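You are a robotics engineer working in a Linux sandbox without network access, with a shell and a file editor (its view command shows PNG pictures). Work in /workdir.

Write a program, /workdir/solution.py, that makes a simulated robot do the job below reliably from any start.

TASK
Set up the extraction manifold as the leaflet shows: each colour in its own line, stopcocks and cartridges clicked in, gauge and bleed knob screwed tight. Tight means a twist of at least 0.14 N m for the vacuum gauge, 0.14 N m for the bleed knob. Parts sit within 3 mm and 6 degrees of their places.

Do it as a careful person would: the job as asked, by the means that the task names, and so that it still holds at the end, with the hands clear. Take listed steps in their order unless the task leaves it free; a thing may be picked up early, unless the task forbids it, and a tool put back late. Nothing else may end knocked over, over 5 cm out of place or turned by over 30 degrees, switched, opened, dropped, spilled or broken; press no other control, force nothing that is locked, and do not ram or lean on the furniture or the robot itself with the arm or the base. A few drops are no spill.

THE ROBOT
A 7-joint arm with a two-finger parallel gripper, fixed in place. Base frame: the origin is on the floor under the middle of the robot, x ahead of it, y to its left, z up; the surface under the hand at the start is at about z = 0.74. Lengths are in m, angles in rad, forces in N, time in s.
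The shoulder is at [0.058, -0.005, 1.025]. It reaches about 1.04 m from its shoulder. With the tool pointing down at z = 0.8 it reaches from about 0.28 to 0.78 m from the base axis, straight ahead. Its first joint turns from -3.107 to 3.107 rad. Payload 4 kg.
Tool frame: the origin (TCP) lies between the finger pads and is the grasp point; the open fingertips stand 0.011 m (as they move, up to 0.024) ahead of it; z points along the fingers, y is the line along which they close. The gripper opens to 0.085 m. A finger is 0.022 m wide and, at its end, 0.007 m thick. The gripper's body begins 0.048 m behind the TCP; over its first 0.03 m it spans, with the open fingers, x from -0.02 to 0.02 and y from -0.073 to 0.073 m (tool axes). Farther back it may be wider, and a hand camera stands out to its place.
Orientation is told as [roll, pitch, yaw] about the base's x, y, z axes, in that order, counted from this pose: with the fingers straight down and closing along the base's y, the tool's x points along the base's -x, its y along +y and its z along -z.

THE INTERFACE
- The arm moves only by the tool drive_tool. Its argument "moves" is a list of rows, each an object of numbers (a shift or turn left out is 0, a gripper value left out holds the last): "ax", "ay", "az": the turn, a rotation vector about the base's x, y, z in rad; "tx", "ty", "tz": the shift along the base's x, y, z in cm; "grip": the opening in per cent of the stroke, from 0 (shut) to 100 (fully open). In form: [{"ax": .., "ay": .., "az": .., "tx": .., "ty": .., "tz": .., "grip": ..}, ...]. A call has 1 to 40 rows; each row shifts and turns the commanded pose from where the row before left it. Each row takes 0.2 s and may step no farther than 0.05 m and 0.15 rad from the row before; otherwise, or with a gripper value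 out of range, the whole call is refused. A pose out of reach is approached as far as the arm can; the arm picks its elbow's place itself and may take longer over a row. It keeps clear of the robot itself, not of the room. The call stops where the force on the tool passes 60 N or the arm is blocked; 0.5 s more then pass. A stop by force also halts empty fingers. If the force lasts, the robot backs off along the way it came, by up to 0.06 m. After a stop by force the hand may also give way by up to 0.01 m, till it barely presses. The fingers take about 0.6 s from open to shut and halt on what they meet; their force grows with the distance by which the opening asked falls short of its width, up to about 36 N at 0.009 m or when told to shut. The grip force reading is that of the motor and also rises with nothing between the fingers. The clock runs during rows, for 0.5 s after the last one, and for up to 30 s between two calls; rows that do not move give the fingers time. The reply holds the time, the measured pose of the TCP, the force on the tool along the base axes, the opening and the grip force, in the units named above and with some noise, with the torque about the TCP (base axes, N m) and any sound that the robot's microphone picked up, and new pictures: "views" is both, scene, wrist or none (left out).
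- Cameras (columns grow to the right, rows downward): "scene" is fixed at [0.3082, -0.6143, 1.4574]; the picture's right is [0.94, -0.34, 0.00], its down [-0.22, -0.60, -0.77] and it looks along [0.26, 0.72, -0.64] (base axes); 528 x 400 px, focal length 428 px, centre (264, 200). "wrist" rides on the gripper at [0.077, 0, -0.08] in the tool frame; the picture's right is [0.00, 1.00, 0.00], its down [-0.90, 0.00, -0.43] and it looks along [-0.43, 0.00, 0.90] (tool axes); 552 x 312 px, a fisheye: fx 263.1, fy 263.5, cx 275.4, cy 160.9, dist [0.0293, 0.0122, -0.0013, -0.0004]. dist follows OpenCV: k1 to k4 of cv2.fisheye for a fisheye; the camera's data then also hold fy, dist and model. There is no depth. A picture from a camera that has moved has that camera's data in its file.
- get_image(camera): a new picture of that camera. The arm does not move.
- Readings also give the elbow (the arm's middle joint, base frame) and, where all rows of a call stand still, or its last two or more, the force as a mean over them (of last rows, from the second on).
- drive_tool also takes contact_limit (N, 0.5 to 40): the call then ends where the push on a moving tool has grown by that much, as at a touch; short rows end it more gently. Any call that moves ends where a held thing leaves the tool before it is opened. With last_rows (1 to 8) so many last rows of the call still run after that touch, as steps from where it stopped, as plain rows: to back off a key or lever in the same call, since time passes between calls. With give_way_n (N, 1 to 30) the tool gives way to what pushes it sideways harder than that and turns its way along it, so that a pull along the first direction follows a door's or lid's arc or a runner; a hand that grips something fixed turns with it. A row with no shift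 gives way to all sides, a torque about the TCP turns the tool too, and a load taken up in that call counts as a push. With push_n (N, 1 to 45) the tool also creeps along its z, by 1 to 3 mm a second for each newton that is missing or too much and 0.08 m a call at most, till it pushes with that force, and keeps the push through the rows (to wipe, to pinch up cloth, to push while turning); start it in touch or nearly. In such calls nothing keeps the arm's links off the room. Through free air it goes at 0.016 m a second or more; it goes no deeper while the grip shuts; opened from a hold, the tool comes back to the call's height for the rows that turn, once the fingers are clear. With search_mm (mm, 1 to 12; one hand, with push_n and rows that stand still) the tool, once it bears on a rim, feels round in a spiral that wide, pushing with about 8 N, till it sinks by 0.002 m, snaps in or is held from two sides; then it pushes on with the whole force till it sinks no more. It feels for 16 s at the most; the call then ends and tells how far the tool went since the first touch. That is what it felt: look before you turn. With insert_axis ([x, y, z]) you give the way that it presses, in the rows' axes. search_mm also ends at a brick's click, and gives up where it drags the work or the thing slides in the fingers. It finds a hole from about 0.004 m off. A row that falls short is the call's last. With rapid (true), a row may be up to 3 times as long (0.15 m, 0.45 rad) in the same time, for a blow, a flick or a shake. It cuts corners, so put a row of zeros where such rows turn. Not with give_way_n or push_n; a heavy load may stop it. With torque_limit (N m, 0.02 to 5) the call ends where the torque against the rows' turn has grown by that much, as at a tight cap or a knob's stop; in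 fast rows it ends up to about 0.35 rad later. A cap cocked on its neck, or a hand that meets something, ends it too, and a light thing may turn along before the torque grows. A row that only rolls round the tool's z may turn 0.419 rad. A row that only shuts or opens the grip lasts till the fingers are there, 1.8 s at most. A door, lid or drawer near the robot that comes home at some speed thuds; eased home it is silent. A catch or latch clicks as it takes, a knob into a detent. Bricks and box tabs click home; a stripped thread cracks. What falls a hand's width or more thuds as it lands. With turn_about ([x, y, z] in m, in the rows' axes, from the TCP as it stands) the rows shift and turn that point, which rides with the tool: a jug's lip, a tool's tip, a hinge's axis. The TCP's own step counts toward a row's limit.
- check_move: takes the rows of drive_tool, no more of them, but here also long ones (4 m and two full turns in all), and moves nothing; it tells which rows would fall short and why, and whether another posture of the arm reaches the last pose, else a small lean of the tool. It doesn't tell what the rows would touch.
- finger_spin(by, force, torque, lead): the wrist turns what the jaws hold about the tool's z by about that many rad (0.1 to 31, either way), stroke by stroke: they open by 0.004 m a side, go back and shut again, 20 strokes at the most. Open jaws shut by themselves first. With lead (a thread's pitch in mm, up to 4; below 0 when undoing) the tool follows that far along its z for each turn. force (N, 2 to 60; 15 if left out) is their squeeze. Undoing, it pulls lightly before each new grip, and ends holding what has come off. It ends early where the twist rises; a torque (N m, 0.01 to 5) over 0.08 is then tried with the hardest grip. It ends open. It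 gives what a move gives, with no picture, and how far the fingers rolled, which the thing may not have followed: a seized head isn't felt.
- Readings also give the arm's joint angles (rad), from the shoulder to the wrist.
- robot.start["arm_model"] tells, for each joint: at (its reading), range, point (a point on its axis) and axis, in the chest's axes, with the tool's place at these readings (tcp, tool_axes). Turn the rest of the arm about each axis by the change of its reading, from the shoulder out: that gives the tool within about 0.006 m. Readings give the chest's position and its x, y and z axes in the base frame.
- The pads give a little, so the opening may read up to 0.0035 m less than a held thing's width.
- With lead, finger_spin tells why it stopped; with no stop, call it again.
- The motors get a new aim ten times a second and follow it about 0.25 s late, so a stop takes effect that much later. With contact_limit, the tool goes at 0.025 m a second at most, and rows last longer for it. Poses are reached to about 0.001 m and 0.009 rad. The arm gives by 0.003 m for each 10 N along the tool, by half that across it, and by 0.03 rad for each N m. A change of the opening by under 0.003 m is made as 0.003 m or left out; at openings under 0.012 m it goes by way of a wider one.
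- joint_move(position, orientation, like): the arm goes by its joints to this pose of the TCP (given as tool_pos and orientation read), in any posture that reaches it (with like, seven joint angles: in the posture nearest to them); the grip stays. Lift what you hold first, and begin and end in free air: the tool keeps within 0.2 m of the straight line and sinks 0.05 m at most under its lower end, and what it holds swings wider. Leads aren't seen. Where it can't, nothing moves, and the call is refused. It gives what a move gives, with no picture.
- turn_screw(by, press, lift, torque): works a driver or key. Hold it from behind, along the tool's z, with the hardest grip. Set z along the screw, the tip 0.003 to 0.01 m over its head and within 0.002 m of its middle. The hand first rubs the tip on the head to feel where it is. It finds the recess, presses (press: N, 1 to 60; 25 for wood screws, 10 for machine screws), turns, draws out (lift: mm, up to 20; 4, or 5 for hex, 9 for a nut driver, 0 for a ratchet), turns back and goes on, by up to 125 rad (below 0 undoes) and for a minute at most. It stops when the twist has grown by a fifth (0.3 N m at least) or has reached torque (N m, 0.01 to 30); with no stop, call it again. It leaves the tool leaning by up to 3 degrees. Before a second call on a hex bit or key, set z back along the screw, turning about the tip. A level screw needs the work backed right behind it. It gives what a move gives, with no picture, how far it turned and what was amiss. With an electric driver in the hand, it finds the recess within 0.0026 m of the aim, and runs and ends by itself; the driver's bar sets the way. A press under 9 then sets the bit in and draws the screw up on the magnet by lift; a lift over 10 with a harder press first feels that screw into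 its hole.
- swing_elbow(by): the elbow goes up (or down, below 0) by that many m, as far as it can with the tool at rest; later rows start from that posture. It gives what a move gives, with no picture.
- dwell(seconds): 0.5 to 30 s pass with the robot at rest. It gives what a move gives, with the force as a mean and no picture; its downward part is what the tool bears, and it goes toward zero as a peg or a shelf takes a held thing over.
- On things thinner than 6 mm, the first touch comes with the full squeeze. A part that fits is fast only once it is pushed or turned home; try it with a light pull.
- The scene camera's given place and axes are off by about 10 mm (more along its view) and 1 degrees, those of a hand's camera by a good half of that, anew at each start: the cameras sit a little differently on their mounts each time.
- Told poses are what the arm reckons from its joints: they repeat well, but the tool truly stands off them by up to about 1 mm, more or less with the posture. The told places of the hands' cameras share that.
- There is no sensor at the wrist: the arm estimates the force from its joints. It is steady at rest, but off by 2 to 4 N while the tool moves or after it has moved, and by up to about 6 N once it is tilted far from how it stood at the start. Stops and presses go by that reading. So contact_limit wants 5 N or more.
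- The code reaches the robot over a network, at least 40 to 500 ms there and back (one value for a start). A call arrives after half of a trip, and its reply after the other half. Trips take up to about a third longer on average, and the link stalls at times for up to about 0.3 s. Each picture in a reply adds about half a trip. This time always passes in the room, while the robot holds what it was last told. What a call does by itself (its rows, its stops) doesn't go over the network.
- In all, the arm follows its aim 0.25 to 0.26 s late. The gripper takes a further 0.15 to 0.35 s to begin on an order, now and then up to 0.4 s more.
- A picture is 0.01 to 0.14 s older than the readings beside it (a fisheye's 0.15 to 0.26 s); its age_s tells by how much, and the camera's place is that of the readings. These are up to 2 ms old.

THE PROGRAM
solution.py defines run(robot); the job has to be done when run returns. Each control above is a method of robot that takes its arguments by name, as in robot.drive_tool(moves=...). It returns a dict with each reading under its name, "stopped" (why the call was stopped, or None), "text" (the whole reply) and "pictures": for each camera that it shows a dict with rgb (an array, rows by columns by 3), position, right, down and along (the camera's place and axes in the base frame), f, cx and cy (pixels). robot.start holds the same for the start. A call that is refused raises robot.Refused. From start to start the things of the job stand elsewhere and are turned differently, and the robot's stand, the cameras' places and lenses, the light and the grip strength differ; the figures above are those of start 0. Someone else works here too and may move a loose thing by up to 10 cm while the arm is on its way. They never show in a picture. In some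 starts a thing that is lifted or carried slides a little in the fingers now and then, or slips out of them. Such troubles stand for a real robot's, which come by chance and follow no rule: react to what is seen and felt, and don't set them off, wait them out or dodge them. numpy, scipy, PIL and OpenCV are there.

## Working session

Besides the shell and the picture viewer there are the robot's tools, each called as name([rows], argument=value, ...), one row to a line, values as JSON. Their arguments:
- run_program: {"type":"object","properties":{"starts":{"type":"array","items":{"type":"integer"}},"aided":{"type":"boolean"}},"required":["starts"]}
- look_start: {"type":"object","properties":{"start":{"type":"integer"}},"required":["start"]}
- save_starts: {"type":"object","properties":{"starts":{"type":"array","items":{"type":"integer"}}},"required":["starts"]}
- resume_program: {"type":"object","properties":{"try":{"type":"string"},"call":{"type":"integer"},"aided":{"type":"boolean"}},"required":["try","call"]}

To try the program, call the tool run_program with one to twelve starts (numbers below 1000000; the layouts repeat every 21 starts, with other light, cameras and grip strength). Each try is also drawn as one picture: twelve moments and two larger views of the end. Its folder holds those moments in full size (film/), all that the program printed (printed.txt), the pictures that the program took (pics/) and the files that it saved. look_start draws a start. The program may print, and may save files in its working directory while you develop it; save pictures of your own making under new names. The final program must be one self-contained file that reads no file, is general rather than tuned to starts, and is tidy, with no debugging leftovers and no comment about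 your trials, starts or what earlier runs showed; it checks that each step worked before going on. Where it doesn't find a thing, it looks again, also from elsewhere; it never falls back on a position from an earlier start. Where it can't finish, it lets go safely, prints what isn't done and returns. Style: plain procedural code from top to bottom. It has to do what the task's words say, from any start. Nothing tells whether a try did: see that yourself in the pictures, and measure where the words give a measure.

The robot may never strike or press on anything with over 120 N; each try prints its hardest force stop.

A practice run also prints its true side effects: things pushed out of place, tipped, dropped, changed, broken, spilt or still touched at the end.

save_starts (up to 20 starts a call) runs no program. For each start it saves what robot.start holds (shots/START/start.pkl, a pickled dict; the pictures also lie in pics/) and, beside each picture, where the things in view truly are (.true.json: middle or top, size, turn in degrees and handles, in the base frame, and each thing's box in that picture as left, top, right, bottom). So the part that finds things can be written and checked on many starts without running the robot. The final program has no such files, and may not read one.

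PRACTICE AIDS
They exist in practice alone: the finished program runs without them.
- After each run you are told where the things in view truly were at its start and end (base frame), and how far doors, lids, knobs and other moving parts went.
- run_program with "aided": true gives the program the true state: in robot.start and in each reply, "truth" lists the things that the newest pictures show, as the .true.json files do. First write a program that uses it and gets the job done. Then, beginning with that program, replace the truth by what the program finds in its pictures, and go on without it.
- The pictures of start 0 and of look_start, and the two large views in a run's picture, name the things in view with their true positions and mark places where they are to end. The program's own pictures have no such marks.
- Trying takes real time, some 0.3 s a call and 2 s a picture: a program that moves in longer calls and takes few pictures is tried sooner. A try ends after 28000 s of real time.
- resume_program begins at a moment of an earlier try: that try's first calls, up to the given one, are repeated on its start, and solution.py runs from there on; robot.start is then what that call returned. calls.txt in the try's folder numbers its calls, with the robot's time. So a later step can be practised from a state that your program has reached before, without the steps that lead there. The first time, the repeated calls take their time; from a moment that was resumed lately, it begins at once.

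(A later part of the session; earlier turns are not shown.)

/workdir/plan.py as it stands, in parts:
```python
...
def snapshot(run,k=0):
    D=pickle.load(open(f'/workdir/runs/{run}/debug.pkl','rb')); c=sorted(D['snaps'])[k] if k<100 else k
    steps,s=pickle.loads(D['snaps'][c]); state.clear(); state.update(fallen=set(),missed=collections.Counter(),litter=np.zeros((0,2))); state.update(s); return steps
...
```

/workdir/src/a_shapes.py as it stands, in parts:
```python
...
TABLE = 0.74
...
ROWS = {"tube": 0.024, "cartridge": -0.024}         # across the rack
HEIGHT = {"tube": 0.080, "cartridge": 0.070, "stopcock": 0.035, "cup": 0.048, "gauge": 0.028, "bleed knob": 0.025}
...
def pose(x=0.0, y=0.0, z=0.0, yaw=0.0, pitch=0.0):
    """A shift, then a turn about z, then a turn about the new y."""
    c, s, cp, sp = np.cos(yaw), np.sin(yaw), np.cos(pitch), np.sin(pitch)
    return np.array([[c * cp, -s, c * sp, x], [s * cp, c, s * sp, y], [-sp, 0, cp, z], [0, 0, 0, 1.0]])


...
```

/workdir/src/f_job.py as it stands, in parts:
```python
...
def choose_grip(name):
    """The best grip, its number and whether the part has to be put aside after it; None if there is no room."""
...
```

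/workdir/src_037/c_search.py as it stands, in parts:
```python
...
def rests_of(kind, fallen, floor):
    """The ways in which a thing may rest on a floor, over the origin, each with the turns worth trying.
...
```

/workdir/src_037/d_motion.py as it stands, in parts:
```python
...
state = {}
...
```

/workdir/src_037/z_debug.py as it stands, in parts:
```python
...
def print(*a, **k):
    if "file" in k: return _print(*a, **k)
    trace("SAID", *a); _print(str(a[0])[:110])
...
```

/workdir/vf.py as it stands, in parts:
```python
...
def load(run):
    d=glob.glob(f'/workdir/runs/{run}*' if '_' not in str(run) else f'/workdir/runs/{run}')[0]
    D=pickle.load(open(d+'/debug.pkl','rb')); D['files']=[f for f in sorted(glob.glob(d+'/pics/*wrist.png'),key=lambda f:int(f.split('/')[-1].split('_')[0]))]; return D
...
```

run_program(starts=[13,34,42,43,48,49,57,60,61,44,52,47], aided=true)

```text
start 13: the program ran to its end; ended at 2583 s after 959 calls; force stops 0; side effects: none; picture: runs/038_start13/film.png
truly, at the start (base frame, m): glass vacuum chamber middle [0.589, 0.128, 0.794], turned -90.0 degrees; tube carrier middle [0.432, 0.437, 0.783], turned 145.0 degrees; chamber lid middle [0.447, 0.206, 0.76], turned -94.0 degrees; collection tube middle [0.642, 0.389, 0.784], turned -109.0 degrees; sample cup middle [0.441, -0.068, 0.764], turned 150.0 degrees; collection tube middle [0.671, 0.477, 0.784], turned -109.0 degrees; sample cup middle [0.684, -0.007, 0.764], turned -76.0 degrees; collection tube middle [0.627, 0.346, 0.784], turned -109.0 degrees; sample cup middle [0.56, -0.303, 0.764], turned -55.0 degrees; collection tube middle [0.656, 0.433, 0.784], turned -109.0 degrees; sample cup middle [0.499, -0.136, 0.764], turned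 171.0 degrees; stopcock middle [0.707, -0.124, 0.746], turned 88.0 degrees; sorbent cartridge middle [0.581, 0.361, 0.779], turned -109.0 degrees; stopcock middle [0.694, 0.061, 0.746], turned 34.0 degrees; sorbent cartridge middle [0.596, 0.405, 0.779], turned -109.0 degrees; stopcock middle [0.484, 0.023, 0.746], turned 5.0 degrees
truly, at the end (base frame, m): glass vacuum chamber middle [0.584, 0.159, 0.794], turned -98.0 degrees; tube carrier middle [0.58, 0.192, 0.794], turned -99.0 degrees; chamber lid middle [0.58, 0.191, 0.861], turned -98.0 degrees; sample cup middle [0.576, 0.16, 0.969], turned -173.0 degrees; sample cup middle [0.591, 0.263, 0.969], turned 6.0 degrees; sample cup middle [0.585, 0.223, 0.969], turned -157.0 degrees; sample cup middle [0.569, 0.12, 0.969], turned -107.0 degrees; stopcock middle [0.587, 0.263, 0.879], turned -98.0 degrees; sorbent cartridge middle [0.591, 0.262, 0.924], turned -144.0 degrees; stopcock middle [0.581, 0.223, 0.879], turned -99.0 degrees; sorbent cartridge middle [0.585, 0.223, 0.924], turned -85.0 degrees; stopcock middle [0.572, 0.16, 0.879], turned -98.0 degrees; sorbent cartridge middle [0.576, 0.159, 0.924], turned -140.0 degrees; stopcock middle [0.566, 0.12, 0.879], turned -98.0 degrees; sorbent cartridge middle [0.57, 0.12, 0.924], turned -95.0 degrees; vacuum gauge middle [0.587, 0.029, 0.836], turned -141.0 degrees
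The manifold is set up.

start 34: the program ran to its end; ended at 2338 s after 876 calls; force stops 0; side effects: none; picture: runs/038_start34/film.png
truly, at the start (base frame, m): glass vacuum chamber middle [0.589, 0.129, 0.794], turned -90.0 degrees; tube carrier middle [0.432, 0.437, 0.783], turned 145.0 degrees; chamber lid middle [0.447, 0.206, 0.76], turned -94.0 degrees; collection tube middle [0.642, 0.389, 0.784], turned -109.0 degrees; sample cup middle [0.441, -0.068, 0.764], turned 150.0 degrees; collection tube middle [0.671, 0.477, 0.784], turned -109.0 degrees; sample cup middle [0.684, -0.007, 0.764], turned -76.0 degrees; collection tube middle [0.627, 0.346, 0.784], turned -109.0 degrees; sample cup middle [0.56, -0.303, 0.764], turned -55.0 degrees; collection tube middle [0.656, 0.433, 0.784], turned -109.0 degrees; sample cup middle [0.499, -0.136, 0.764], turned 171.0 degrees; stopcock middle [0.707, -0.124, 0.746], turned 88.0 degrees; sorbent cartridge middle [0.581, 0.361, 0.779], turned -109.0 degrees; stopcock middle [0.694, 0.061, 0.746], turned 34.0 degrees; sorbent cartridge middle [0.596, 0.405, 0.779], turned -109.0 degrees; stopcock middle [0.484, 0.023, 0.746], turned 5.0 degrees
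truly, at the end (base frame, m): glass vacuum chamber middle [0.572, 0.126, 0.794], turned -90.0 degrees; tube carrier middle [0.564, 0.159, 0.794], turned -90.0 degrees; chamber lid middle [0.564, 0.159, 0.861], turned -91.0 degrees; sample cup middle [0.563, 0.087, 0.969], turned -105.0 degrees; sample cup middle [0.564, 0.127, 0.969], turned -76.0 degrees; sample cup middle [0.565, 0.191, 0.969], turned -123.0 degrees; sample cup middle [0.564, 0.231, 0.969], turned -129.0 degrees; stopcock middle [0.561, 0.231, 0.879], turned -90.0 degrees; sorbent cartridge middle [0.564, 0.231, 0.924], turned -122.0 degrees; stopcock middle [0.56, 0.191, 0.879], turned -91.0 degrees; sorbent cartridge middle [0.564, 0.191, 0.924], turned -76.0 degrees; stopcock middle [0.56, 0.127, 0.879], turned -90.0 degrees; sorbent cartridge middle [0.563, 0.127, 0.924], turned -133.0 degrees; stopcock middle [0.559, 0.087, 0.879], turned -91.0 degrees; sorbent cartridge middle [0.563, 0.087, 0.924], turned -89.0 degrees; vacuum gauge middle [0.594, -0.002, 0.836], turned 1.0 degrees
The manifold is set up.

start 42: the program ran to its end; ended at 2311 s after 849 calls; force stops 0; side effects: none; picture: runs/038_start42/film.png
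truly, at the start (base frame, m): glass vacuum chamber middle [0.71, 0.253, 0.794], turned -5.0 degrees; tube carrier middle [0.412, 0.443, 0.783], turned 34.0 degrees; chamber lid middle [0.4, 0.221, 0.76], turned -104.0 degrees; collection tube middle [0.609, 0.431, 0.784], turned -91.0 degrees; sample cup middle [0.482, -0.249, 0.764], turned -78.0 degrees; collection tube middle [0.611, 0.523, 0.784], turned -91.0 degrees; sample cup middle [0.357, -0.059, 0.764], turned -176.0 degrees; collection tube middle [0.608, 0.385, 0.784], turned -91.0 degrees; sample cup middle [0.507, 0.013, 0.764], turned 62.0 degrees; collection tube middle [0.61, 0.477, 0.784], turned -91.0 degrees; sample cup middle [0.597, -0.285, 0.764], turned 108.0 degrees; stopcock middle [0.662, -0.04, 0.746], turned -13.0 degrees; sorbent cartridge middle [0.56, 0.386, 0.779], turned -91.0 degrees; stopcock middle [0.599, 0.015, 0.746], turned 122.0 degrees; sorbent cartridge middle [0.561, 0.432, 0.779], turned -91.0 degrees; stopcock middle [0.615, -0.225, 0.746], turned -94.0 degrees
truly, at the end (base frame, m): glass vacuum chamber middle [0.558, 0.198, 0.794], turned 49.0 degrees; tube carrier middle [0.543, 0.168, 0.794], turned 49.0 degrees; chamber lid middle [0.543, 0.168, 0.861], turned 49.0 degrees; sample cup middle [0.523, 0.145, 0.969], turned 1.0 degrees; sample cup middle [0.564, 0.193, 0.969], turned -143.0 degrees; sample cup middle [0.592, 0.224, 0.969], turned -175.0 degrees; sample cup middle [0.496, 0.115, 0.969], turned 96.0 degrees; stopcock middle [0.498, 0.112, 0.879], turned 50.0 degrees; sorbent cartridge middle [0.496, 0.115, 0.924], turned -118.0 degrees; stopcock middle [0.525, 0.142, 0.879], turned 49.0 degrees; sorbent cartridge middle [0.523, 0.144, 0.924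], turned -130.0 degrees; stopcock middle [0.567, 0.19, 0.879], turned 49.0 degrees; sorbent cartridge middle [0.564, 0.193, 0.924], turned -130.0 degrees; stopcock middle [0.593, 0.22, 0.879], turned 50.0 degrees; sorbent cartridge middle [0.591, 0.223, 0.924], turned -117.0 degrees; vacuum gauge middle [0.625, 0.31, 0.836], turned -153.0 degrees
The manifold is set up.

start 43: the program ran to its end; ended at 2422 s after 893 calls; force stops 0; side effects: none; picture: runs/038_start43/film.png
truly, at the start (base frame, m): glass vacuum chamber middle [0.625, 0.134, 0.794], turned 93.0 degrees; tube carrier middle [0.423, 0.336, 0.783], turned 97.0 degrees; chamber lid middle [0.414, 0.141, 0.76], turned 16.0 degrees; collection tube middle [0.671, 0.412, 0.784], turned -79.0 degrees; sample cup middle [0.43, -0.087, 0.764], turned 36.0 degrees; collection tube middle [0.653, 0.502, 0.784], turned -79.0 degrees; sample cup middle [0.516, -0.172, 0.764], turned 167.0 degrees; collection tube middle [0.68, 0.367, 0.784], turned -79.0 degrees; sample cup middle [0.638, -0.277, 0.764], turned -160.0 degrees; collection tube middle [0.662, 0.457, 0.784], turned -79.0 degrees; sample cup middle [0.598, -0.373, 0.764], turned 24.0 degrees; stopcock middle [0.659, -0.029, 0.746], turned 47.0 degrees; sorbent cartridge middle [0.633, 0.358, 0.779], turned -79.0 degrees; stopcock middle [0.534, -0.096, 0.746], turned 26.0 degrees; sorbent cartridge middle [0.624, 0.403, 0.779], turned -79.0 degrees; stopcock middle [0.439, -0.002, 0.746], turned -59.0 degrees
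truly, at the end (base frame, m): glass vacuum chamber middle [0.621, 0.145, 0.794], turned 92.0 degrees; tube carrier middle [0.632, 0.114, 0.794], turned 92.0 degrees; chamber lid middle [0.631, 0.114, 0.861], turned 92.0 degrees; sample cup middle [0.629, 0.187, 0.969], turned 126.0 degrees; sample cup middle [0.633, 0.043, 0.969], turned -162.0 degrees; sample cup middle [0.631, 0.082, 0.969], turned 172.0 degrees; sample cup middle [0.63, 0.146, 0.969], turned 48.0 degrees; stopcock middle [0.636, 0.043, 0.879], turned 92.0 degrees; sorbent cartridge middle [0.633, 0.042, 0.924], turned -137.0 degrees; stopcock middle [0.635, 0.083, 0.879], turned 92.0 degrees; sorbent cartridge middle [0.632, 0.082, 0.924], turned -75.0 degrees; stopcock middle [0.633, 0.146, 0.879], turned 92.0 degrees; sorbent cartridge middle [0.63, 0.146, 0.924], turned -131.0 degrees; stopcock middle [0.632, 0.186, 0.879], turned 91.0 degrees; sorbent cartridge middle [0.629, 0.187, 0.924], turned -43.0 degrees; vacuum gauge middle [0.593, 0.273, 0.836], turned -47.0 degrees
The manifold is set up.

start 48: the program ran to its end; ended at 2032 s after 845 calls; force stops 0; side effects: none; picture: runs/038_start48/film.png
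truly, at the start (base frame, m): glass vacuum chamber middle [0.727, 0.208, 0.794], turned -10.0 degrees; tube carrier middle [0.393, 0.429, 0.783], turned 15.0 degrees; chamber lid middle [0.497, 0.212, 0.76], turned -89.0 degrees; collection tube middle [0.655, 0.408, 0.784], turned -113.0 degrees; sample cup middle [0.505, -0.063, 0.764], turned -179.0 degrees; collection tube middle [0.691, 0.493, 0.784], turned -113.0 degrees; sample cup middle [0.464, -0.131, 0.764], turned 134.0 degrees; collection tube middle [0.637, 0.366, 0.784], turned -113.0 degrees; sample cup middle [0.439, -0.272, 0.764], turned -144.0 degrees; collection tube middle [0.673, 0.45, 0.784], turned -113.0 degrees; sample cup middle [0.64, -0.322, 0.764], turned 133.0 degrees; stopcock middle [0.358, 0.12, 0.746], turned -125.0 degrees; sorbent cartridge middle [0.593, 0.385, 0.779], turned -113.0 degrees; stopcock middle [0.596, -0.312, 0.746], turned -28.0 degrees; sorbent cartridge middle [0.611, 0.427, 0.779], turned -113.0 degrees; stopcock middle [0.652, 0.029, 0.746], turned 139.0 degrees
truly, at the end (base frame, m): glass vacuum chamber middle [0.572, 0.203, 0.794], turned -12.0 degrees; tube carrier middle [0.538, 0.2, 0.794], turned -11.0 degrees; chamber lid middle [0.538, 0.199, 0.861], turned -12.0 degrees; sample cup middle [0.508, 0.206, 0.969], turned -176.0 degrees; sample cup middle [0.571, 0.193, 0.969], turned 168.0 degrees; sample cup middle [0.609, 0.185, 0.969], turned -125.0 degrees; sample cup middle [0.469, 0.214, 0.969], turned -149.0 degrees; stopcock middle [0.467, 0.21, 0.879], turned -11.0 degrees; sorbent cartridge middle [0.469, 0.214, 0.924], turned -117.0 degrees; stopcock middle [0.506, 0.202, 0.879], turned -11.0 degrees; sorbent cartridge middle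 [0.507, 0.206, 0.924], turned -144.0 degrees; stopcock middle [0.569, 0.19, 0.879], turned -11.0 degrees; sorbent cartridge middle [0.57, 0.193, 0.924], turned -117.0 degrees; stopcock middle [0.608, 0.181, 0.879], turned -11.0 degrees; sorbent cartridge middle [0.609, 0.185, 0.924], turned -160.0 degrees; vacuum gauge middle [0.703, 0.199, 0.836], turned 12.0 degrees
The manifold is set up.

start 49: the program ran to its end; ended at 2390 s after 786 calls; force stops 0; side effects: none; picture: runs/038_start49/film.png
truly, at the start (base frame, m): glass vacuum chamber middle [0.597, 0.189, 0.794], turned 82.0 degrees; tube carrier middle [0.399, 0.443, 0.783], turned 7.0 degrees; chamber lid middle [0.45, 0.21, 0.76], turned -90.0 degrees; collection tube middle [0.607, 0.437, 0.784], turned -116.0 degrees; sample cup middle [0.326, -0.047, 0.764], turned 17.0 degrees; collection tube middle [0.648, 0.52, 0.784], turned -116.0 degrees; sample cup middle [0.486, -0.18, 0.764], turned -123.0 degrees; collection tube middle [0.587, 0.396, 0.784], turned -116.0 degrees; sample cup middle [0.514, -0.053, 0.764], turned 66.0 degrees; collection tube middle [0.627, 0.479, 0.784], turned -116.0 degrees; sample cup middle [0.675, -0.081, 0.764], turned 108.0 degrees; stopcock middle [0.549, -0.006, 0.746], turned -133.0 degrees; sorbent cartridge middle [0.544, 0.417, 0.779], turned -116.0 degrees; stopcock middle [0.471, -0.103, 0.746], turned 47.0 degrees; sorbent cartridge middle [0.564, 0.459, 0.779], turned -116.0 degrees; stopcock middle [0.396, 0.052, 0.746], turned 27.0 degrees
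truly, at the end (base frame, m): glass vacuum chamber middle [0.606, 0.174, 0.794], turned 90.0 degrees; tube carrier middle [0.616, 0.141, 0.794], turned 90.0 degrees; chamber lid middle [0.614, 0.143, 0.861], turned 90.0 degrees; sample cup middle [0.614, 0.216, 0.969], turned 122.0 degrees; sample cup middle [0.614, 0.111, 0.969], turned -3.0 degrees; sample cup middle [0.615, 0.072, 0.969], turned 66.0 degrees; sample cup middle [0.614, 0.176, 0.969], turned -177.0 degrees; stopcock middle [0.618, 0.071, 0.879], turned 90.0 degrees; sorbent cartridge middle [0.614, 0.071, 0.924], turned -150.0 degrees; stopcock middle [0.618, 0.111, 0.879], turned 90.0 degrees; sorbent cartridge middle [0.614, 0.111, 0.924], turned -90.0 degrees; stopcock middle [0.618, 0.175, 0.879], turned 90.0 degrees; sorbent cartridge middle [0.614, 0.175, 0.924], turned -149.0 degrees; stopcock middle [0.618, 0.215, 0.879], turned 90.0 degrees; sorbent cartridge middle [0.614, 0.215, 0.924], turned -91.0 degrees; vacuum gauge middle [0.582, 0.302, 0.836], turned -118.0 degrees
The manifold is set up.

start 57: the program ran to its end; ended at 2250 s after 915 calls; force stops 0; side effects: none; picture: runs/038_start57/film.png
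truly, at the start (base frame, m): glass vacuum chamber middle [0.589, 0.078, 0.794], turned -90.0 degrees; tube carrier middle [0.492, 0.371, 0.783], turned 89.0 degrees; chamber lid middle [0.418, 0.088, 0.76], turned -96.0 degrees; collection tube middle [0.683, 0.35, 0.784], turned -70.0 degrees; sample cup middle [0.669, -0.197, 0.764], turned -26.0 degrees; collection tube middle [0.652, 0.436, 0.784], turned -70.0 degrees; sample cup middle [0.345, -0.077, 0.764], turned 59.0 degrees; collection tube middle [0.699, 0.306, 0.784], turned -70.0 degrees; sample cup middle [0.414, -0.194, 0.764], turned 8.0 degrees; collection tube middle [0.668, 0.393, 0.784], turned -70.0 degrees; sample cup middle [0.594, -0.33, 0.754], turned 3.0 degrees; stopcock middle [0.679, 0.109, 0.746], turned -165.0 degrees; sorbent cartridge middle [0.654, 0.29, 0.779], turned -70.0 degrees; stopcock middle [0.505, -0.271, 0.746], turned 9.0 degrees; sorbent cartridge middle [0.638, 0.333, 0.779], turned -70.0 degrees; stopcock middle [0.501, -0.304, 0.746], turned 54.0 degrees
truly, at the end (base frame, m): glass vacuum chamber middle [0.589, 0.078, 0.794], turned -90.0 degrees; tube carrier middle [0.579, 0.109, 0.794], turned -90.0 degrees; chamber lid middle [0.581, 0.11, 0.861], turned -90.0 degrees; sample cup middle [0.581, 0.142, 0.969], turned 124.0 degrees; sample cup middle [0.581, 0.182, 0.969], turned 90.0 degrees; sample cup middle [0.582, 0.038, 0.969], turned 113.0 degrees; sample cup middle [0.582, 0.078, 0.969], turned -145.0 degrees; stopcock middle [0.577, 0.182, 0.879], turned -89.0 degrees; sorbent cartridge middle [0.58, 0.182, 0.924], turned -120.0 degrees; stopcock middle [0.577, 0.142, 0.879], turned -90.0 degrees; sorbent cartridge middle [0.581, 0.142, 0.924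], turned -75.0 degrees; stopcock middle [0.578, 0.078, 0.879], turned -90.0 degrees; sorbent cartridge middle [0.581, 0.078, 0.924], turned -154.0 degrees; stopcock middle [0.578, 0.038, 0.879], turned -89.0 degrees; sorbent cartridge middle [0.581, 0.038, 0.924], turned -30.0 degrees; vacuum gauge middle [0.613, -0.05, 0.836], turned -76.0 degrees
The manifold is set up.

start 60: the program ran to its end; ended at 2168 s after 820 calls; force stops 0; side effects: none; picture: runs/038_start60/film.png
truly, at the start (base frame, m): glass vacuum chamber middle [0.764, 0.146, 0.794], turned -85.0 degrees; tube carrier middle [0.399, 0.196, 0.783], turned -169.0 degrees; chamber lid middle [0.478, -0.008, 0.76], turned -100.0 degrees; collection tube middle [0.633, 0.173, 0.784], turned -90.0 degrees; sample cup middle [0.357, -0.361, 0.764], turned -40.0 degrees; collection tube middle [0.633, 0.265, 0.784], turned -90.0 degrees; sample cup middle [0.484, -0.402, 0.764], turned -5.0 degrees; collection tube middle [0.634, 0.127, 0.784], turned -90.0 degrees; sample cup middle [0.631, -0.236, 0.764], turned -173.0 degrees; collection tube middle [0.633, 0.219, 0.784], turned -90.0 degrees; sample cup middle [0.494, -0.19, 0.764], turned -9.0 degrees; stopcock middle [0.649, -0.555, 0.746], turned 78.0 degrees; sorbent cartridge middle [0.586, 0.127, 0.779], turned -90.0 degrees; stopcock middle [0.48, -0.46, 0.746], turned 16.0 degrees; sorbent cartridge middle [0.585, 0.173, 0.779], turned -90.0 degrees; stopcock middle [0.664, -0.469, 0.746], turned -12.0 degrees
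truly, at the end (base frame, m): glass vacuum chamber middle [0.643, -0.051, 0.794], turned -119.0 degrees; tube carrier middle [0.648, -0.02, 0.794], turned -119.0 degrees; chamber lid middle [0.651, -0.019, 0.861], turned -119.0 degrees; sample cup middle [0.617, -0.082, 0.969], turned 66.0 degrees; sample cup middle [0.635, -0.047, 0.969], turned 42.0 degrees; sample cup middle [0.686, 0.044, 0.969], turned -104.0 degrees; collection tube middle [0.613, -0.083, 0.797], turned -43.0 degrees; sample cup middle [0.666, 0.009, 0.969], turned 158.0 degrees; stopcock middle [0.683, 0.046, 0.879], turned -118.0 degrees; sorbent cartridge middle [0.686, 0.044, 0.924], turned -178.0 degrees; stopcock middle [0.663, 0.011, 0.879], turned -119.0 degrees; sorbent cartridge middle [0.667, 0.009, 0.924], turned -117.0 degrees; stopcock middle [0.633, -0.046, 0.879], turned -118.0 degrees; sorbent cartridge middle [0.636, -0.047, 0.924], turned -30.0 degrees; stopcock middle [0.613, -0.081, 0.879], turned -119.0 degrees; sorbent cartridge middle [0.617, -0.082, 0.924], turned -89.0 degrees
The manifold is set up.

start 61: the program ran to its end; ended at 2322 s after 904 calls; force stops 0; side effects: none; picture: runs/038_start61/film.png
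truly, at the start (base frame, m): glass vacuum chamber middle [0.619, 0.036, 0.794], turned -91.0 degrees; tube carrier middle [0.784, 0.293, 0.783], turned 101.0 degrees; chamber lid middle [0.385, 0.065, 0.76], turned 176.0 degrees; collection tube middle [0.578, 0.312, 0.784], turned -71.0 degrees; sample cup middle [0.669, -0.194, 0.77], turned 48.0 degrees; collection tube middle [0.548, 0.399, 0.784], turned -71.0 degrees; sample cup middle [0.327, -0.327, 0.764], turned -94.0 degrees; collection tube middle [0.593, 0.269, 0.784], turned -71.0 degrees; sample cup middle [0.514, -0.235, 0.764], turned 121.0 degrees; collection tube middle [0.563, 0.356, 0.784], turned -71.0 degrees; sample cup middle [0.494, -0.293, 0.764], turned 51.0 degrees; stopcock middle [0.346, -0.062, 0.746], turned 152.0 degrees; sorbent cartridge middle [0.548, 0.253, 0.779], turned -71.0 degrees; stopcock middle [0.453, -0.215, 0.746], turned 114.0 degrees; sorbent cartridge middle [0.533, 0.296, 0.779], turned -71.0 degrees; stopcock middle [0.491, -0.056, 0.746], turned 61.0 degrees
truly, at the end (base frame, m): glass vacuum chamber middle [0.619, 0.036, 0.794], turned -91.0 degrees; tube carrier middle [0.611, 0.067, 0.794], turned -91.0 degrees; chamber lid middle [0.61, 0.068, 0.861], turned -91.0 degrees; sample cup middle [0.61, 0.036, 0.969], turned 3.0 degrees; sample cup middle [0.61, -0.004, 0.969], turned -124.0 degrees; sample cup middle [0.611, 0.101, 0.969], turned -121.0 degrees; collection tube middle [0.61, -0.005, 0.797], turned -16.0 degrees; sample cup middle [0.612, 0.141, 0.969], turned 125.0 degrees; stopcock middle [0.608, 0.14, 0.879], turned -91.0 degrees; sorbent cartridge middle [0.611, 0.14, 0.924], turned -135.0 degrees; stopcock middle [0.607, 0.1,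 0.879], turned -91.0 degrees; sorbent cartridge middle [0.611, 0.1, 0.924], turned -76.0 degrees; stopcock middle [0.607, 0.036, 0.879], turned -90.0 degrees; sorbent cartridge middle [0.61, 0.036, 0.924], turned -27.0 degrees; stopcock middle [0.606, -0.004, 0.879], turned -90.0 degrees; sorbent cartridge middle [0.61, -0.004, 0.924], turned -166.0 degrees
The manifold is set up.

start 44: the program ran to its end; ended at 2203 s after 828 calls; force stops 0; side effects: none; picture: runs/038_start44/film.png
truly, at the start (base frame, m): glass vacuum chamber middle [0.637, 0.107, 0.794], turned -90.0 degrees; tube carrier middle [0.449, 0.374, 0.783], turned -165.0 degrees; chamber lid middle [0.437, 0.128, 0.76], turned -177.0 degrees; collection tube middle [0.677, 0.361, 0.784], turned -102.0 degrees; sample cup middle [0.432, -0.022, 0.764], turned 119.0 degrees; collection tube middle [0.696, 0.451, 0.784], turned -102.0 degrees; sample cup middle [0.485, -0.269, 0.764], turned -14.0 degrees; collection tube middle [0.668, 0.316, 0.784], turned -102.0 degrees; sample cup middle [0.711, -0.34, 0.764], turned -29.0 degrees; collection tube middle [0.686, 0.406, 0.784], turned -102.0 degrees; sample cup middle [0.542, -0.362, 0.764], turned -110.0 degrees; stopcock middle [0.597, -0.09, 0.746], turned -176.0 degrees; sorbent cartridge middle [0.621, 0.325, 0.779], turned -102.0 degrees; stopcock middle [0.5, -0.214, 0.746], turned 149.0 degrees; sorbent cartridge middle [0.63, 0.371, 0.779], turned -102.0 degrees; stopcock middle [0.713, -0.243, 0.746], turned -35.0 degrees
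truly, at the end (base frame, m): glass vacuum chamber middle [0.637, 0.106, 0.794], turned -91.0 degrees; tube carrier middle [0.628, 0.136, 0.794], turned -91.0 degrees; chamber lid middle [0.629, 0.138, 0.861], turned -91.0 degrees; sample cup middle [0.629, 0.066, 0.969], turned -167.0 degrees; sample cup middle [0.629, 0.106, 0.969], turned 30.0 degrees; sample cup middle [0.631, 0.21, 0.969], turned 0.0 degrees; collection tube middle [0.626, 0.064, 0.797], turned 134.0 degrees; sample cup middle [0.629, 0.169, 0.969], turned -6.0 degrees; stopcock middle [0.626, 0.21, 0.879], turned -91.0 degrees; sorbent cartridge middle [0.63, 0.21, 0.924], turned -120.0 degrees; stopcock middle [0.626, 0.17, 0.879], turned -91.0 degrees; sorbent cartridge middle [0.629, 0.169, 0.924], turned -75.0 degrees; stopcock middle [0.625, 0.106, 0.879], turned -92.0 degrees; sorbent cartridge middle [0.629, 0.106, 0.924], turned -92.0 degrees; stopcock middle [0.625, 0.066, 0.879], turned -91.0 degrees; sorbent cartridge middle [0.628, 0.066, 0.924], turned -78.0 degrees
The manifold is set up.

start 52: the program ran to its end; ended at 2144 s after 838 calls; force stops 0; side effects: none; picture: runs/038_start52/film.png
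truly, at the start (base frame, m): glass vacuum chamber middle [0.578, 0.138, 0.794], turned -91.0 degrees; tube carrier middle [0.463, 0.468, 0.783], turned 60.0 degrees; chamber lid middle [0.449, 0.225, 0.76], turned -91.0 degrees; collection tube middle [0.674, 0.409, 0.784], turned -88.0 degrees; sample cup middle [0.475, -0.239, 0.764], turned 13.0 degrees; collection tube middle [0.671, 0.501, 0.784], turned -88.0 degrees; sample cup middle [0.617, -0.011, 0.754], turned -180.0 degrees; collection tube middle [0.675, 0.363, 0.784], turned -88.0 degrees; sample cup middle [0.471, -0.173, 0.764], turned -90.0 degrees; collection tube middle [0.672, 0.455, 0.784], turned -88.0 degrees; sample cup middle [0.504, -0.087, 0.764], turned 128.0 degrees; stopcock middle [0.341, 0.078, 0.746], turned -148.0 degrees; sorbent cartridge middle [0.627, 0.362, 0.779], turned -88.0 degrees; stopcock middle [0.495, -0.315, 0.746], turned -149.0 degrees; sorbent cartridge middle [0.626, 0.408, 0.779], turned -88.0 degrees; stopcock middle [0.672, 0.063, 0.746], turned 101.0 degrees
truly, at the end (base frame, m): glass vacuum chamber middle [0.567, 0.122, 0.794], turned -103.0 degrees; tube carrier middle [0.566, 0.153, 0.794], turned -103.0 degrees; chamber lid middle [0.565, 0.155, 0.861], turned -103.0 degrees; sample cup middle [0.558, 0.123, 0.969], turned 61.0 degrees; sample cup middle [0.572, 0.186, 0.969], turned -100.0 degrees; sample cup middle [0.549, 0.083, 0.969], turned 17.0 degrees; collection tube middle [0.549, 0.083, 0.797], turned -43.0 degrees; sample cup middle [0.581, 0.225, 0.969], turned -81.0 degrees; stopcock middle [0.577, 0.225, 0.879], turned -103.0 degrees; sorbent cartridge middle [0.581, 0.225, 0.924], turned -117.0 degrees; stopcock middle [0.568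, 0.186, 0.879], turned -103.0 degrees; sorbent cartridge middle [0.572, 0.186, 0.924], turned -74.0 degrees; stopcock middle [0.545, 0.085, 0.879], turned -103.0 degrees; sorbent cartridge middle [0.548, 0.084, 0.924], turned -74.0 degrees; vacuum gauge middle [0.561, -0.009, 0.836], turned 13.0 degrees; bleed knob middle [0.494, 0.007, 0.835], turned 76.0 degrees
The manifold is set up.

start 47: the program ran to its end; ended at 2184 s after 834 calls; force stops 0; side effects: none; picture: runs/038_start47/film.png
truly, at the start (base frame, m): glass vacuum chamber middle [0.609, 0.083, 0.794], turned 85.0 degrees; tube carrier middle [0.426, 0.342, 0.783], turned 135.0 degrees; chamber lid middle [0.35, 0.096, 0.76], turned -103.0 degrees; collection tube middle [0.694, 0.357, 0.784], turned -77.0 degrees; sample cup middle [0.487, -0.114, 0.764], turned -179.0 degrees; collection tube middle [0.674, 0.447, 0.784], turned -77.0 degrees; sample cup middle [0.646, -0.375, 0.764], turned 21.0 degrees; collection tube middle [0.704, 0.312, 0.784], turned -77.0 degrees; sample cup middle [0.687, -0.248, 0.754], turned -65.0 degrees; collection tube middle [0.684, 0.402, 0.784], turned -77.0 degrees; sample cup middle [0.488, -0.274, 0.764], turned 106.0 degrees; stopcock middle [0.461, -0.189, 0.746], turned -66.0 degrees; sorbent cartridge middle [0.657, 0.302, 0.779], turned -77.0 degrees; stopcock middle [0.421, -0.084, 0.75], turned 85.0 degrees; sorbent cartridge middle [0.647, 0.347, 0.779], turned -77.0 degrees; stopcock middle [0.379, -0.076, 0.75], turned 124.0 degrees
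truly, at the end (base frame, m): glass vacuum chamber middle [0.609, 0.083, 0.794], turned 85.0 degrees; tube carrier middle [0.614, 0.05, 0.794], turned 85.0 degrees; chamber lid middle [0.615, 0.052, 0.861], turned 85.0 degrees; sample cup middle [0.618, 0.084, 0.969], turned -153.0 degrees; sample cup middle [0.613, 0.02, 0.969], turned 165.0 degrees; sample cup middle [0.621, 0.125, 0.969], turned -120.0 degrees; sample cup middle [0.61, -0.02, 0.969], turned 131.0 degrees; stopcock middle [0.613, -0.02, 0.879], turned 85.0 degrees; sorbent cartridge middle [0.61, -0.02, 0.924], turned -141.0 degrees; stopcock middle [0.616, 0.019, 0.879], turned 85.0 degrees; sorbent cartridge middle [0.613, 0.02, 0.924], turned -82.0 degrees; stopcock middle [0.621, 0.083, 0.879], turned 85.0 degrees; sorbent cartridge middle [0.618, 0.084, 0.924], turned -138.0 degrees; stopcock middle [0.625, 0.123, 0.879], turned 86.0 degrees; sorbent cartridge middle [0.621, 0.124, 0.924], turned -34.0 degrees; vacuum gauge middle [0.598, 0.213, 0.836], turned -50.0 degrees
The manifold is set up.
```

```bash
cd /workdir && cp -r src src_038 && cat > tr.sh <<'E'
grep -E "TROUBLE|SHORT|thud|make room|CRASH|ROUTE|\] slide|make way|SIDEWAYS|WAY OUT|undo" runs/$1_*/log.txt | sed -E 's/runs.0.._start//; s/.log.txt:\[([0-9]+) [0-9]+s cpu[0-9]+\] +/ \1 /' | cut -c1-${2:-100}
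E
sh tr.sh 038; grep -h "END" runs/038_*/log.txt | tr '\n' ' '
```

```text
13 57 slide 3 [0.58 0.16] -1.572 [0.58 0.2 ] -1.692 [ 0.02 -0.04  0.11]
13 72 make room early [('stopcock', 1), ('stopcock', 2), ('stopcock', 3)]
13 97 make room early [('stopcock', 2), ('stopcock', 3)]
13 123 make room early [('stopcock', 3)]
13 577 TROUBLE ('stopcock', 2) it slipped out of the fingers
13 844 TROUBLE ('cup', 1) it slipped out of the fingers
34 57 slide 2 [0.58 0.16] -1.569 [0.56 0.16] -1.569 [ 0.02 -0.04  0.11]
34 72 make room early [('stopcock', 1), ('stopcock', 2), ('stopcock', 3)]
34 97 make room early [('stopcock', 2), ('stopcock', 3)]
34 124 make room early [('stopcock', 3)]
34 400 TROUBLE ('stopcock', 0) it slipped out of the fingers
42 57 slide 10 [0.68 0.25] -0.087 [0.56 0.15] 0.993 [ 0.02 -0.04  0.11]
42 82 slide 2 [0.56 0.16] 0.722 [0.54 0.16] 0.842 [0.02 0.04 0.11]
42 95 make room early [('stopcock', 1)]
43 57 slide 2 [0.63 0.1 ] 1.628 [0.63 0.12] 1.628 [0.02 0.04 0.11]
43 72 make room early [('stopcock', 0), ('stopcock', 3)]
43 102 make room early [('stopcock', 3)]
43 291 TROUBLE ('lid',) it slipped out of the fingers
44 104 make room early [('stopcock', 0)]
47 63 make room early [('stopcock', 3)]
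48 57 make way ('lid',) 9 [0.53 0.2 ] -0.173
48 80 slide 9 [0.69 0.2 ] -0.173 [0.53 0.2 ] -0.173 [ 0.02 -0.04  0.11]
49 57 slide 2 [0.6  0.16] 1.436 [0.62 0.14] 1.556 [0.02 0.04 0.11]
52 64 make way ('cup', 1) 1 [0.57 0.17] -1.594
52 90 WAY OUT [ 0.   -0.02  0.  ]
52 103 slide 3 [0.57 0.17] -1.594 [0.57 0.15] -1.834 [ 0.02 -0.04  0.11]
52 117 make room early [('stopcock', 2)]
57 104 make room early [('stopcock', 0)]
57 293 TROUBLE ('lid',) it slipped out of the fingers
60 55 slide 11 [0.75 0.18] -1.476 [ 0.65 -0.02] -2.076 [ 0.02 -0.04  0.11]
61 55 make room early [('stopcock', 2)]
61 293 HEARD ['heard: thud']
61 293 TROUBLE ('bleed knob',) it slipped out of the fingers
61 348 HEARD ['heard: thud']
61 348 TROUBLE ('bleed knob',) it slipped out of the fingers
[956 2582s cpu206] END pics 206 [874 2338s cpu190] END pics 192 [848 2311s cpu159] END pics 185 [891 2422s cpu182] END pics 190 [826 2203s cpu157] END pics 195 [829 2184s cpu162] END pics 177 [844 2032s cpu158] END pics 182 [784 2390s cpu171] END pics 173 [838 2144s cpu202] END pics 183 [911 2250s cpu168] END pics 204 [818 2168s cpu155] END pics 175 [902 2322s cpu164] END pics 196 
```

```bash
cd /workdir && python3 lg.py 038_start61 275 400 | grep -v recheck | cut -c1-140
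```

```text
277 seek #98 bleed knob 0.57 d -93.7,12.5,0.0 r 0.0,0.0,0.0 at 0.533 -0.410 0.740 0
284 confirm #99 bleed knob 0.53 d 0.7,-0.3,0.0 r 0.0,0.0,0.0
284 confirm #100 bleed knob 0.64 d -0.2,-0.2,0.0 r 0.0,0.0,0.0
284 grip ('bleed knob',) (11, False)
291 grasp bleed knob gap 0.0268 force 34.700 off [-0.73  1.08 -0.99]
293 HEARD ['heard: thud']
293 STOP stopped in row 3: the held thing left the tool; the commanded pose is now the measured one [-0.6, -1.2, -0.2]
293 TROUBLE ('bleed knob',) it slipped out of the fingers
302 confirm #101 bleed knob 0.12 d 9.7,-3.7,13.5 r 117.8,18.2,-117.8
309 seek #102 bleed knob 0.79 d 26.0,-34.6,13.6 r -89.3,54.4,88.6 at 0.560 -0.444 0.754 117 lying
314 confirm #103 bleed knob 0.72 d -0.1,0.3,-0.1 r 0.4,0.2,-0.8
314 confirm #104 bleed knob 0.75 d -0.2,-0.2,-0.0 r 0.0,0.0,0.2
314 grip ('bleed knob',) (16, True)
323 grasp bleed knob gap 0.0264 force 20.700 off [-0.29  0.06 -0.75]
325 REFUSED [ 0.55 -0.43  0.87] [-0.7   0.82 -0.05  1.24  0.19  0.86  2.6 ] [ 0.52 -0.41  0.87] [-0.8   0.74  0.    1.39 -0.21  0.82 -2.34]
336 confirm #106 bleed knob 0.69 d 0.8,-0.1,-0.1 r 0.1,0.4,-1.9
336 confirm #107 bleed knob 0.78 d -0.2,-0.0,0.0 r -0.0,-0.1,1.2
336 grip ('bleed knob',) (0, True)
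345 grasp bleed knob gap 0.0264 force 20.500 off [0.19 0.04 0.22]
348 HEARD ['heard: thud']
348 STOP the held thing left the tool; the commanded pose is now the measured one [-0.2, -2.4, 0.8]
348 TROUBLE ('bleed knob',) it slipped out of the fingers
355 confirm #109 bleed knob 0.00 d 0.0,0.0,0.0 r 0.0,-0.0,-0.0
362 seek #110 bleed knob 0.69 d 19.4,-43.0,-0.1 r 0.3,-0.3,148.9 at 0.556 -0.452 0.754 -39 lying
369 confirm #111 bleed knob 0.70 d -0.2,0.1,0.1 r 0.3,0.4,0.3
369 confirm #112 bleed knob 0.66 d 0.1,-0.1,-0.1 r -0.0,-0.3,0.2
369 grip ('bleed knob',) (35, True)
378 grasp bleed knob gap 0.0264 force 17.100 off [-0.74  0.44 -0.63]
391 confirm #114 bleed knob 0.53 d -1.1,0.1,-0.1 r -0.3,0.3,1.0
391 confirm #115 bleed knob 0.69 d 0.0,-0.1,-0.2 r -0.5,0.5,-0.3
391 grip ('bleed knob',) (0, True)
400 grasp bleed knob gap 0.0264 force 20.800 off [ 0.15 -0.49 -0.26]
```

```bash
cd /workdir && grep -h "TROUBLE" runs/03[04678]_*/log.txt | sed -E 's/^\[[^]]*\] +//; s/, [0-9]\)/)/' | sort | uniq -c | sort -rn | head -20; ls -d runs/03[04678]_* | wc -l; grep -h -E "  (seek) " runs/03[678]_*/log.txt | awk -F'[][ ]+' '$2>60' | sed -E 's/^\[[^]]*\] +//' | awk '{print $3}' | sort | uniq -c
```

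```text
     35 TROUBLE ('stopcock') there is no room to take hold of it
     15 TROUBLE ('stopcock') it slipped out of the fingers
     12 TROUBLE ('cup') the cup of the blue line can't be found
     11 TROUBLE ('stopcock') the fingers missed it
      9 TROUBLE ('stopcock') the arm stopped short (None)
      8 TROUBLE ('stopcock') the arm stopped short (out of reach)
      7 TROUBLE ('cup') it doesn't go in
      6 TROUBLE ('bleed knob',) it slipped out of the fingers
      5 TROUBLE ('stopcock') the stopcock of the red line can't be found
      4 TROUBLE ('cup') it slipped out of the fingers
      3 TROUBLE ('lid',) it slipped out of the fingers
      3 TROUBLE ('cup') the fingers missed it
      3 TROUBLE ('cup') it doesn't sit in its place
      2 TROUBLE ('stopcock') the arm stopped short (stopped in row 6: the force on the tool changed by as much as was asked; the commanded pose now lies on the row's line, as far along as the tool got)
      1 TROUBLE ('gauge',) the fingers missed it
      1 TROUBLE ('gauge',) it slipped out of the fingers
      1 TROUBLE ('cup') there is no room to take hold of it
      1 TROUBLE ('chamber',) there is no room to take hold of it
      1 TROUBLE ('chamber',) it slipped out of the fingers
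      1 TROUBLE ('carrier',) the fingers missed it
60
      2 apparatus
      5 bleed
      2 carrier
      3 chamber
      3 cup0
      5 cup1
      1 cup2
     93 cup3
      2 full
      2 gauge
      2 holder
      2 leaflet
     10 lid
      6 stopcock0
      5 stopcock1
      4 stopcock2
      2 stopcock3
```

```bash
cd /workdir && cat build.py; python3 build.py final && awk 'length>120 {print FILENAME":"FNR": "length}' src/[a-f]_*.py | wc -l; grep -v "#DBG" -n src/[a-f]_*.py | awk '{s=$0; sub(/^[^:]*:[0-9]*:/,"",s); if (length(s)>120) print $0}' | sed 's/^src\///'; python3 -m pyflakes solution.py 2>&1 | head
```

```text
import sys,glob
final='final' in sys.argv
out=''
for f in sorted(glob.glob('/workdir/src/*.py')):
    if final and 'debug' in f: continue
    out+=''.join(l for l in open(f) if not(final and '#DBG' in l))
open('/workdir/solution.py','w').write(out); compile(out,'s','exec'); print(len(out.split('\n')),'lines')
1789 lines
37
a_shapes.py:143:        pieces = [box(-.0985, .0985, -.0345, .0345, 0, .006, PLAIN), box(-.0985, .0985, -.018, .018, .006, .0422, PLAIN),
a_shapes.py:153:        pieces = [cylinder(.0075, 0, .0525, PLAIN), cylinder(.008, .0525, .0783, colour), cylinder(.0082, .0783, .080, BRIGHT),
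a_shapes.py:156:        pieces = [cylinder(.002, 0, .008, PALE), cylinder(.0068, .008, .0325, PALE), cylinder(.0082, .0325, .062, colour),
a_shapes.py:159:        pieces = [cylinder(.002, 0, .008, PALE), cylinder(.0068, .008, .0248, colour), cylinder(.006, .0248, .035, PALE),
a_shapes.py:166:        pieces = [cylinder(.010, 0, .0125, PLAIN), cylinder(.0195, .0123, .025, DARK), cylinder(.0199, .025, .0279, PALE),
a_shapes.py:178:            pieces += [cylinder(.008, .0565, .0825, TINTED, x, ROWS["tube"]), disc(.0078, .0826, PLAIN, x, ROWS["tube"]),
a_shapes.py:184:        pieces += [cylinder(.0085, -.0002, 0, c, frame=sheet @ pose(0, -.081 - .586 * x, .0425) @ along_x) for c, x in lines]
a_shapes.py:313:    pieces += [(box(-.014, .014, -span, span, -.1, -.05, PLAIN), 0.012), (box(-.02, .02, -.045, .045, -.1, -.05, PLAIN), 0.014),
b_vision.py:23:    return {"layers": np.array(layers + [saturation * value, rgb.mean(2)], np.float32), "told": told, "pose": told, "tool": tool,
b_vision.py:49:    near = np.linalg.norm(aside, axis=1) < np.linalg.norm(shape[1], axis=1) + np.linalg.norm(points - middle, axis=1).max()
c_search.py:94:        unlike = all(np.trace(other[:3, :3].T @ T[:3, :3]) < 2.5 or abs(other[2, 3] - T[2, 3]) > 0.005 for other in rivals)
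c_search.py:117:        return [upright, lying(0.0142), lying(0.0142, pitch=1.134)] + [(pose(z=floor - 0.012), spins)] * holed + [upturned] * fallen
c_search.py:175:    _, offsets, _, found = joined([measure(picture, picked(cup, [0]), 2, blockers + [picked(cup, [1, 2])]) for picture in pictures])
c_search.py:213:    tint, light, weight = (sum(values ** power * weight for values, _, weight in slices(plan, TABLE, layer)).sum(1 - axis)
d_motion.py:19:    lean = np.arctan2(np.hypot(*wrist[:2]), wrist[2]) - np.arctan2(FOREARM * np.sin(bend), UPPER_ARM + FOREARM * np.cos(bend))
d_motion.py:141:    return 0.5 * min(room / 0.45, 1) - 0.6 * np.arccos(min(-T[2, 2], 1)) - 0.02 * abs(joints[6]) - max(0.3 - abs(joints[5]), 0)
d_motion.py:145:    """How tight it is for the hand to come to T, at last from this direction: from 0 to 1, infinity if it would touch."""
d_motion.py:209:        return call("joint_move", position=goal[:3, 3].tolist(), orientation=orientation.tolist(), like=posture(goal).tolist())
e_things.py:38:    T, share = recognise(kind, shape_of(*name), T, pictures, others(name), name in state["fallen"], floor_under(kind, T))
e_things.py:63:        tried += [guess for guess in guesses(plan, shape, rests_of(kind, fallen, floor)) if floor_under(kind, guess[1]) == floor]
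e_things.py:163:        shares = [[share_of(settle(kind, shape_of(kind, line), rack @ pose(x, row, 0.004), pictures, [])[1]) for x in SLOTS]
e_things.py:193:    small = [("stopcock", line) for line in range(4)] + [("gauge",), ("bleed knob",)] + [("cup", line) for line in range(4)]
e_things.py:198:    state["litter"] = plan["grid"][np.maximum(evidence(plan, TABLE, TINTED, 0.003), evidence(plan, TABLE, DARK, 0.003)) > 0.75]
f_job.py:112:        path = [raised(T, 0.005) for T in across] + [raised(across[-1], height) for height in np.arange(0.015, 0.1, 0.01)]
f_job.py:132:        if share_of(recheck(name, photograph(), middle_of(kind, planned))) > 0.2 and apart(planned, things[name]) < 0.005:
f_job.py:199:    rest = inverse(pose(*middle_of(name[0], rest)[:2], apply(rest, body[:, :3])[:, 2].min() - TABLE, heading_of(rest))) @ rest
f_job.py:205:            room = min(clearance(body[::3], T, standing), (apply(T, body[:, :3])[:, :2] - state["area"][0]).min() + 0.02)
f_job.py:263:    share, T = best_fit([0], (0.0001, 0, 0.003, 0, 0, 0) if name[0] in STUDS else (0.0003, 0.0006, 0.003, tip, tip, spin))
f_job.py:307:    nudges = [(along, 0) for along in (0, 1, -1, 2, -2, 3, -3)] + list(itertools.product((0.5, -0.5, 1.5, -1.5), (0.8, -0.8)))
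f_job.py:342:        if not regard_hold(photograph()) or apart(state["things"][name], seat) > 0.004 or tilt_of(state["things"][name]) > 0.07:
f_job.py:457:        T, met = fit(shape_of(*name), home, [picture], (0.001, 0.001, 0.001, 0.003, 0.003, 0.02), pose(*point), others(name))
f_job.py:513:    if any(crowding(T @ pose(x, y, 0.115, yaw) @ DOWN, 0.06, shape) > 0.3 for x, y in STUDS.values() for yaw in TURNS[::3]):
f_job.py:579:        way = list(itertools.takewhile(lambda T: ease(T @ hold, 0.05) > -np.inf and crowding(T @ hold, 0.028, shape) < 1, path))
f_job.py:615:                awkward = [part for part in movable_parts() if from_chamber(things[part]) < 0.1 and choose_grip(part)[2]]
python3.13: No module named pyflakes
```

```bash
cd /workdir && cat > t49.py <<'E'
# can a lying tube / cartridge be set in?
from plan import *
def trace(*a): pass
for r in sys.argv[1:]:
    D=pickle.load(open(f'runs/{r}/debug.pkl','rb')); out=[]
    for k,(c,s) in enumerate(sorted(D['snaps'].items())):
        n=pickle.loads(s)[0][0]
        if n[0] not in ROWS: continue
        snapshot(r,k); state['on'].pop(n,None); res=''
        for yaw in (0,np.pi/2,np.pi,-np.pi/2):
            state['things'][n]=pose(.5,-.42+state['end']-.55,yaw=yaw)@rests_of(n[0],True,TABLE)[0][0]
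            for q in list(state['things']):
                if q!=n and q[0] in HEIGHT and q not in state['on']: state['things'].pop(q)
            ch=choose_grip(n); res+='-' if ch is None else 'a' if ch[2] else str(ch[1])
        out.append(n[0][0]+str(n[1])+':'+res)
    print(r,*out)
E
python3 t49.py 038_start13 038_start42 038_start43 038_start48 038_start60 038_start61
```

```text
038_start13 t0:-a-a t1:-a-a t2:-a-a t3:-a-a c0:-0-a c1:-0-a c2:-0-a c3:-0-a
038_start42 t0:-a-a t1:-a-a t2:-a-a t3:-a-a c0:-0-a c1:-1-a c2:-0-a c3:-0-a
038_start43 t0:-a-a t1:-a-a t2:-a-a t3:-a-a c0:-0-a c1:-0-a c2:-0-a c3:-0-a
038_start48 t0:-a-a t1:-a-a t2:-a-a t3:-a-a c0:-0-a c1:-0-a c2:-0-a c3:-0-a
038_start60 t0:-a-a t1:-a-a t2:-a-a t3:-a-a c0:-0-a c1:-0-a c2:-0-a c3:-0-a
038_start61 t0:-a-a t1:-a-a t2:-a-a t3:-a-a c0:-0-a c1:-0-a c2:-0-a c3:-0-a
```

```bash
cd /workdir && cat exp.py; ls x*.py; python3 lg.py 038_start49 0 2000 "STEP" | tr '\n' ' '; sed -i 's/state\[.things.\]\[n\]=pose(.5,-.42+state\[.end.\]-.55,yaw=yaw)/state["things"][n]=pose(.45,-.12,yaw=yaw)/' t49.py; python3 t49.py 038_start49 038_start42
```

```text
# exp.py RUN_startS SNAPCALL file.py : dev library + that snapshot + an experiment's run body (or, with no file, the job from that step on)
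import sys,glob,pickle,base64,subprocess
subprocess.run(['python3','build.py'])
D=pickle.load(open(f'/workdir/runs/{sys.argv[1]}/debug.pkl','rb'))
if len(sys.argv)<3: print({c:pickle.loads(s)[0][0] for c,s in D['snaps'].items()}); sys.exit()
import zlib
s=open('solution.py').read()+f"\nimport zlib\nSNAP={base64.b64encode(zlib.compress(D['snaps'][int(sys.argv[2])]))!r}\n"
s+='''
def _run(robot):
    steps,s=pickle.loads(zlib.decompress(base64.b64decode(SNAP))); state.update(fallen=set(),missed=collections.Counter(),litter=np.zeros((0,2))); state.update(s,robot=robot); note(robot.start); DBG["calls"]=%d
    experiment(steps)
'''%int(sys.argv[2])
s+=open(sys.argv[3]).read()
open('solution.py','w').write(s); compile(s,'s','exec')
x1.py
x2.py
53 STEP chamber 72 STEP carrier 100 STEP tube0 129 STEP tube1 160 STEP tube2 189 STEP tube3 218 STEP lid 246 STEP bleed knob 275 STEP gauge 301 STEP stopcock0 353 STEP stopcock1 432 STEP stopcock2 486 STEP stopcock3 560 STEP cartridge0 583 STEP cartridge1 607 STEP cartridge2 633 STEP cartridge3 657 STEP cup0 700 STEP cup1 725 STEP cup2 750 STEP cup3 038_start49 t0:aaaa t1:aaaa t2:aaaa t3:aaaa c0:00a0 c1:00a0 c2:00a0 c3:00a0
038_start42 t0:aaaa t1:aaaa t2:aaaa t3:aaaa c0:00a0 c1:0aa0 c2:0aa0 c3:0aa0
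```

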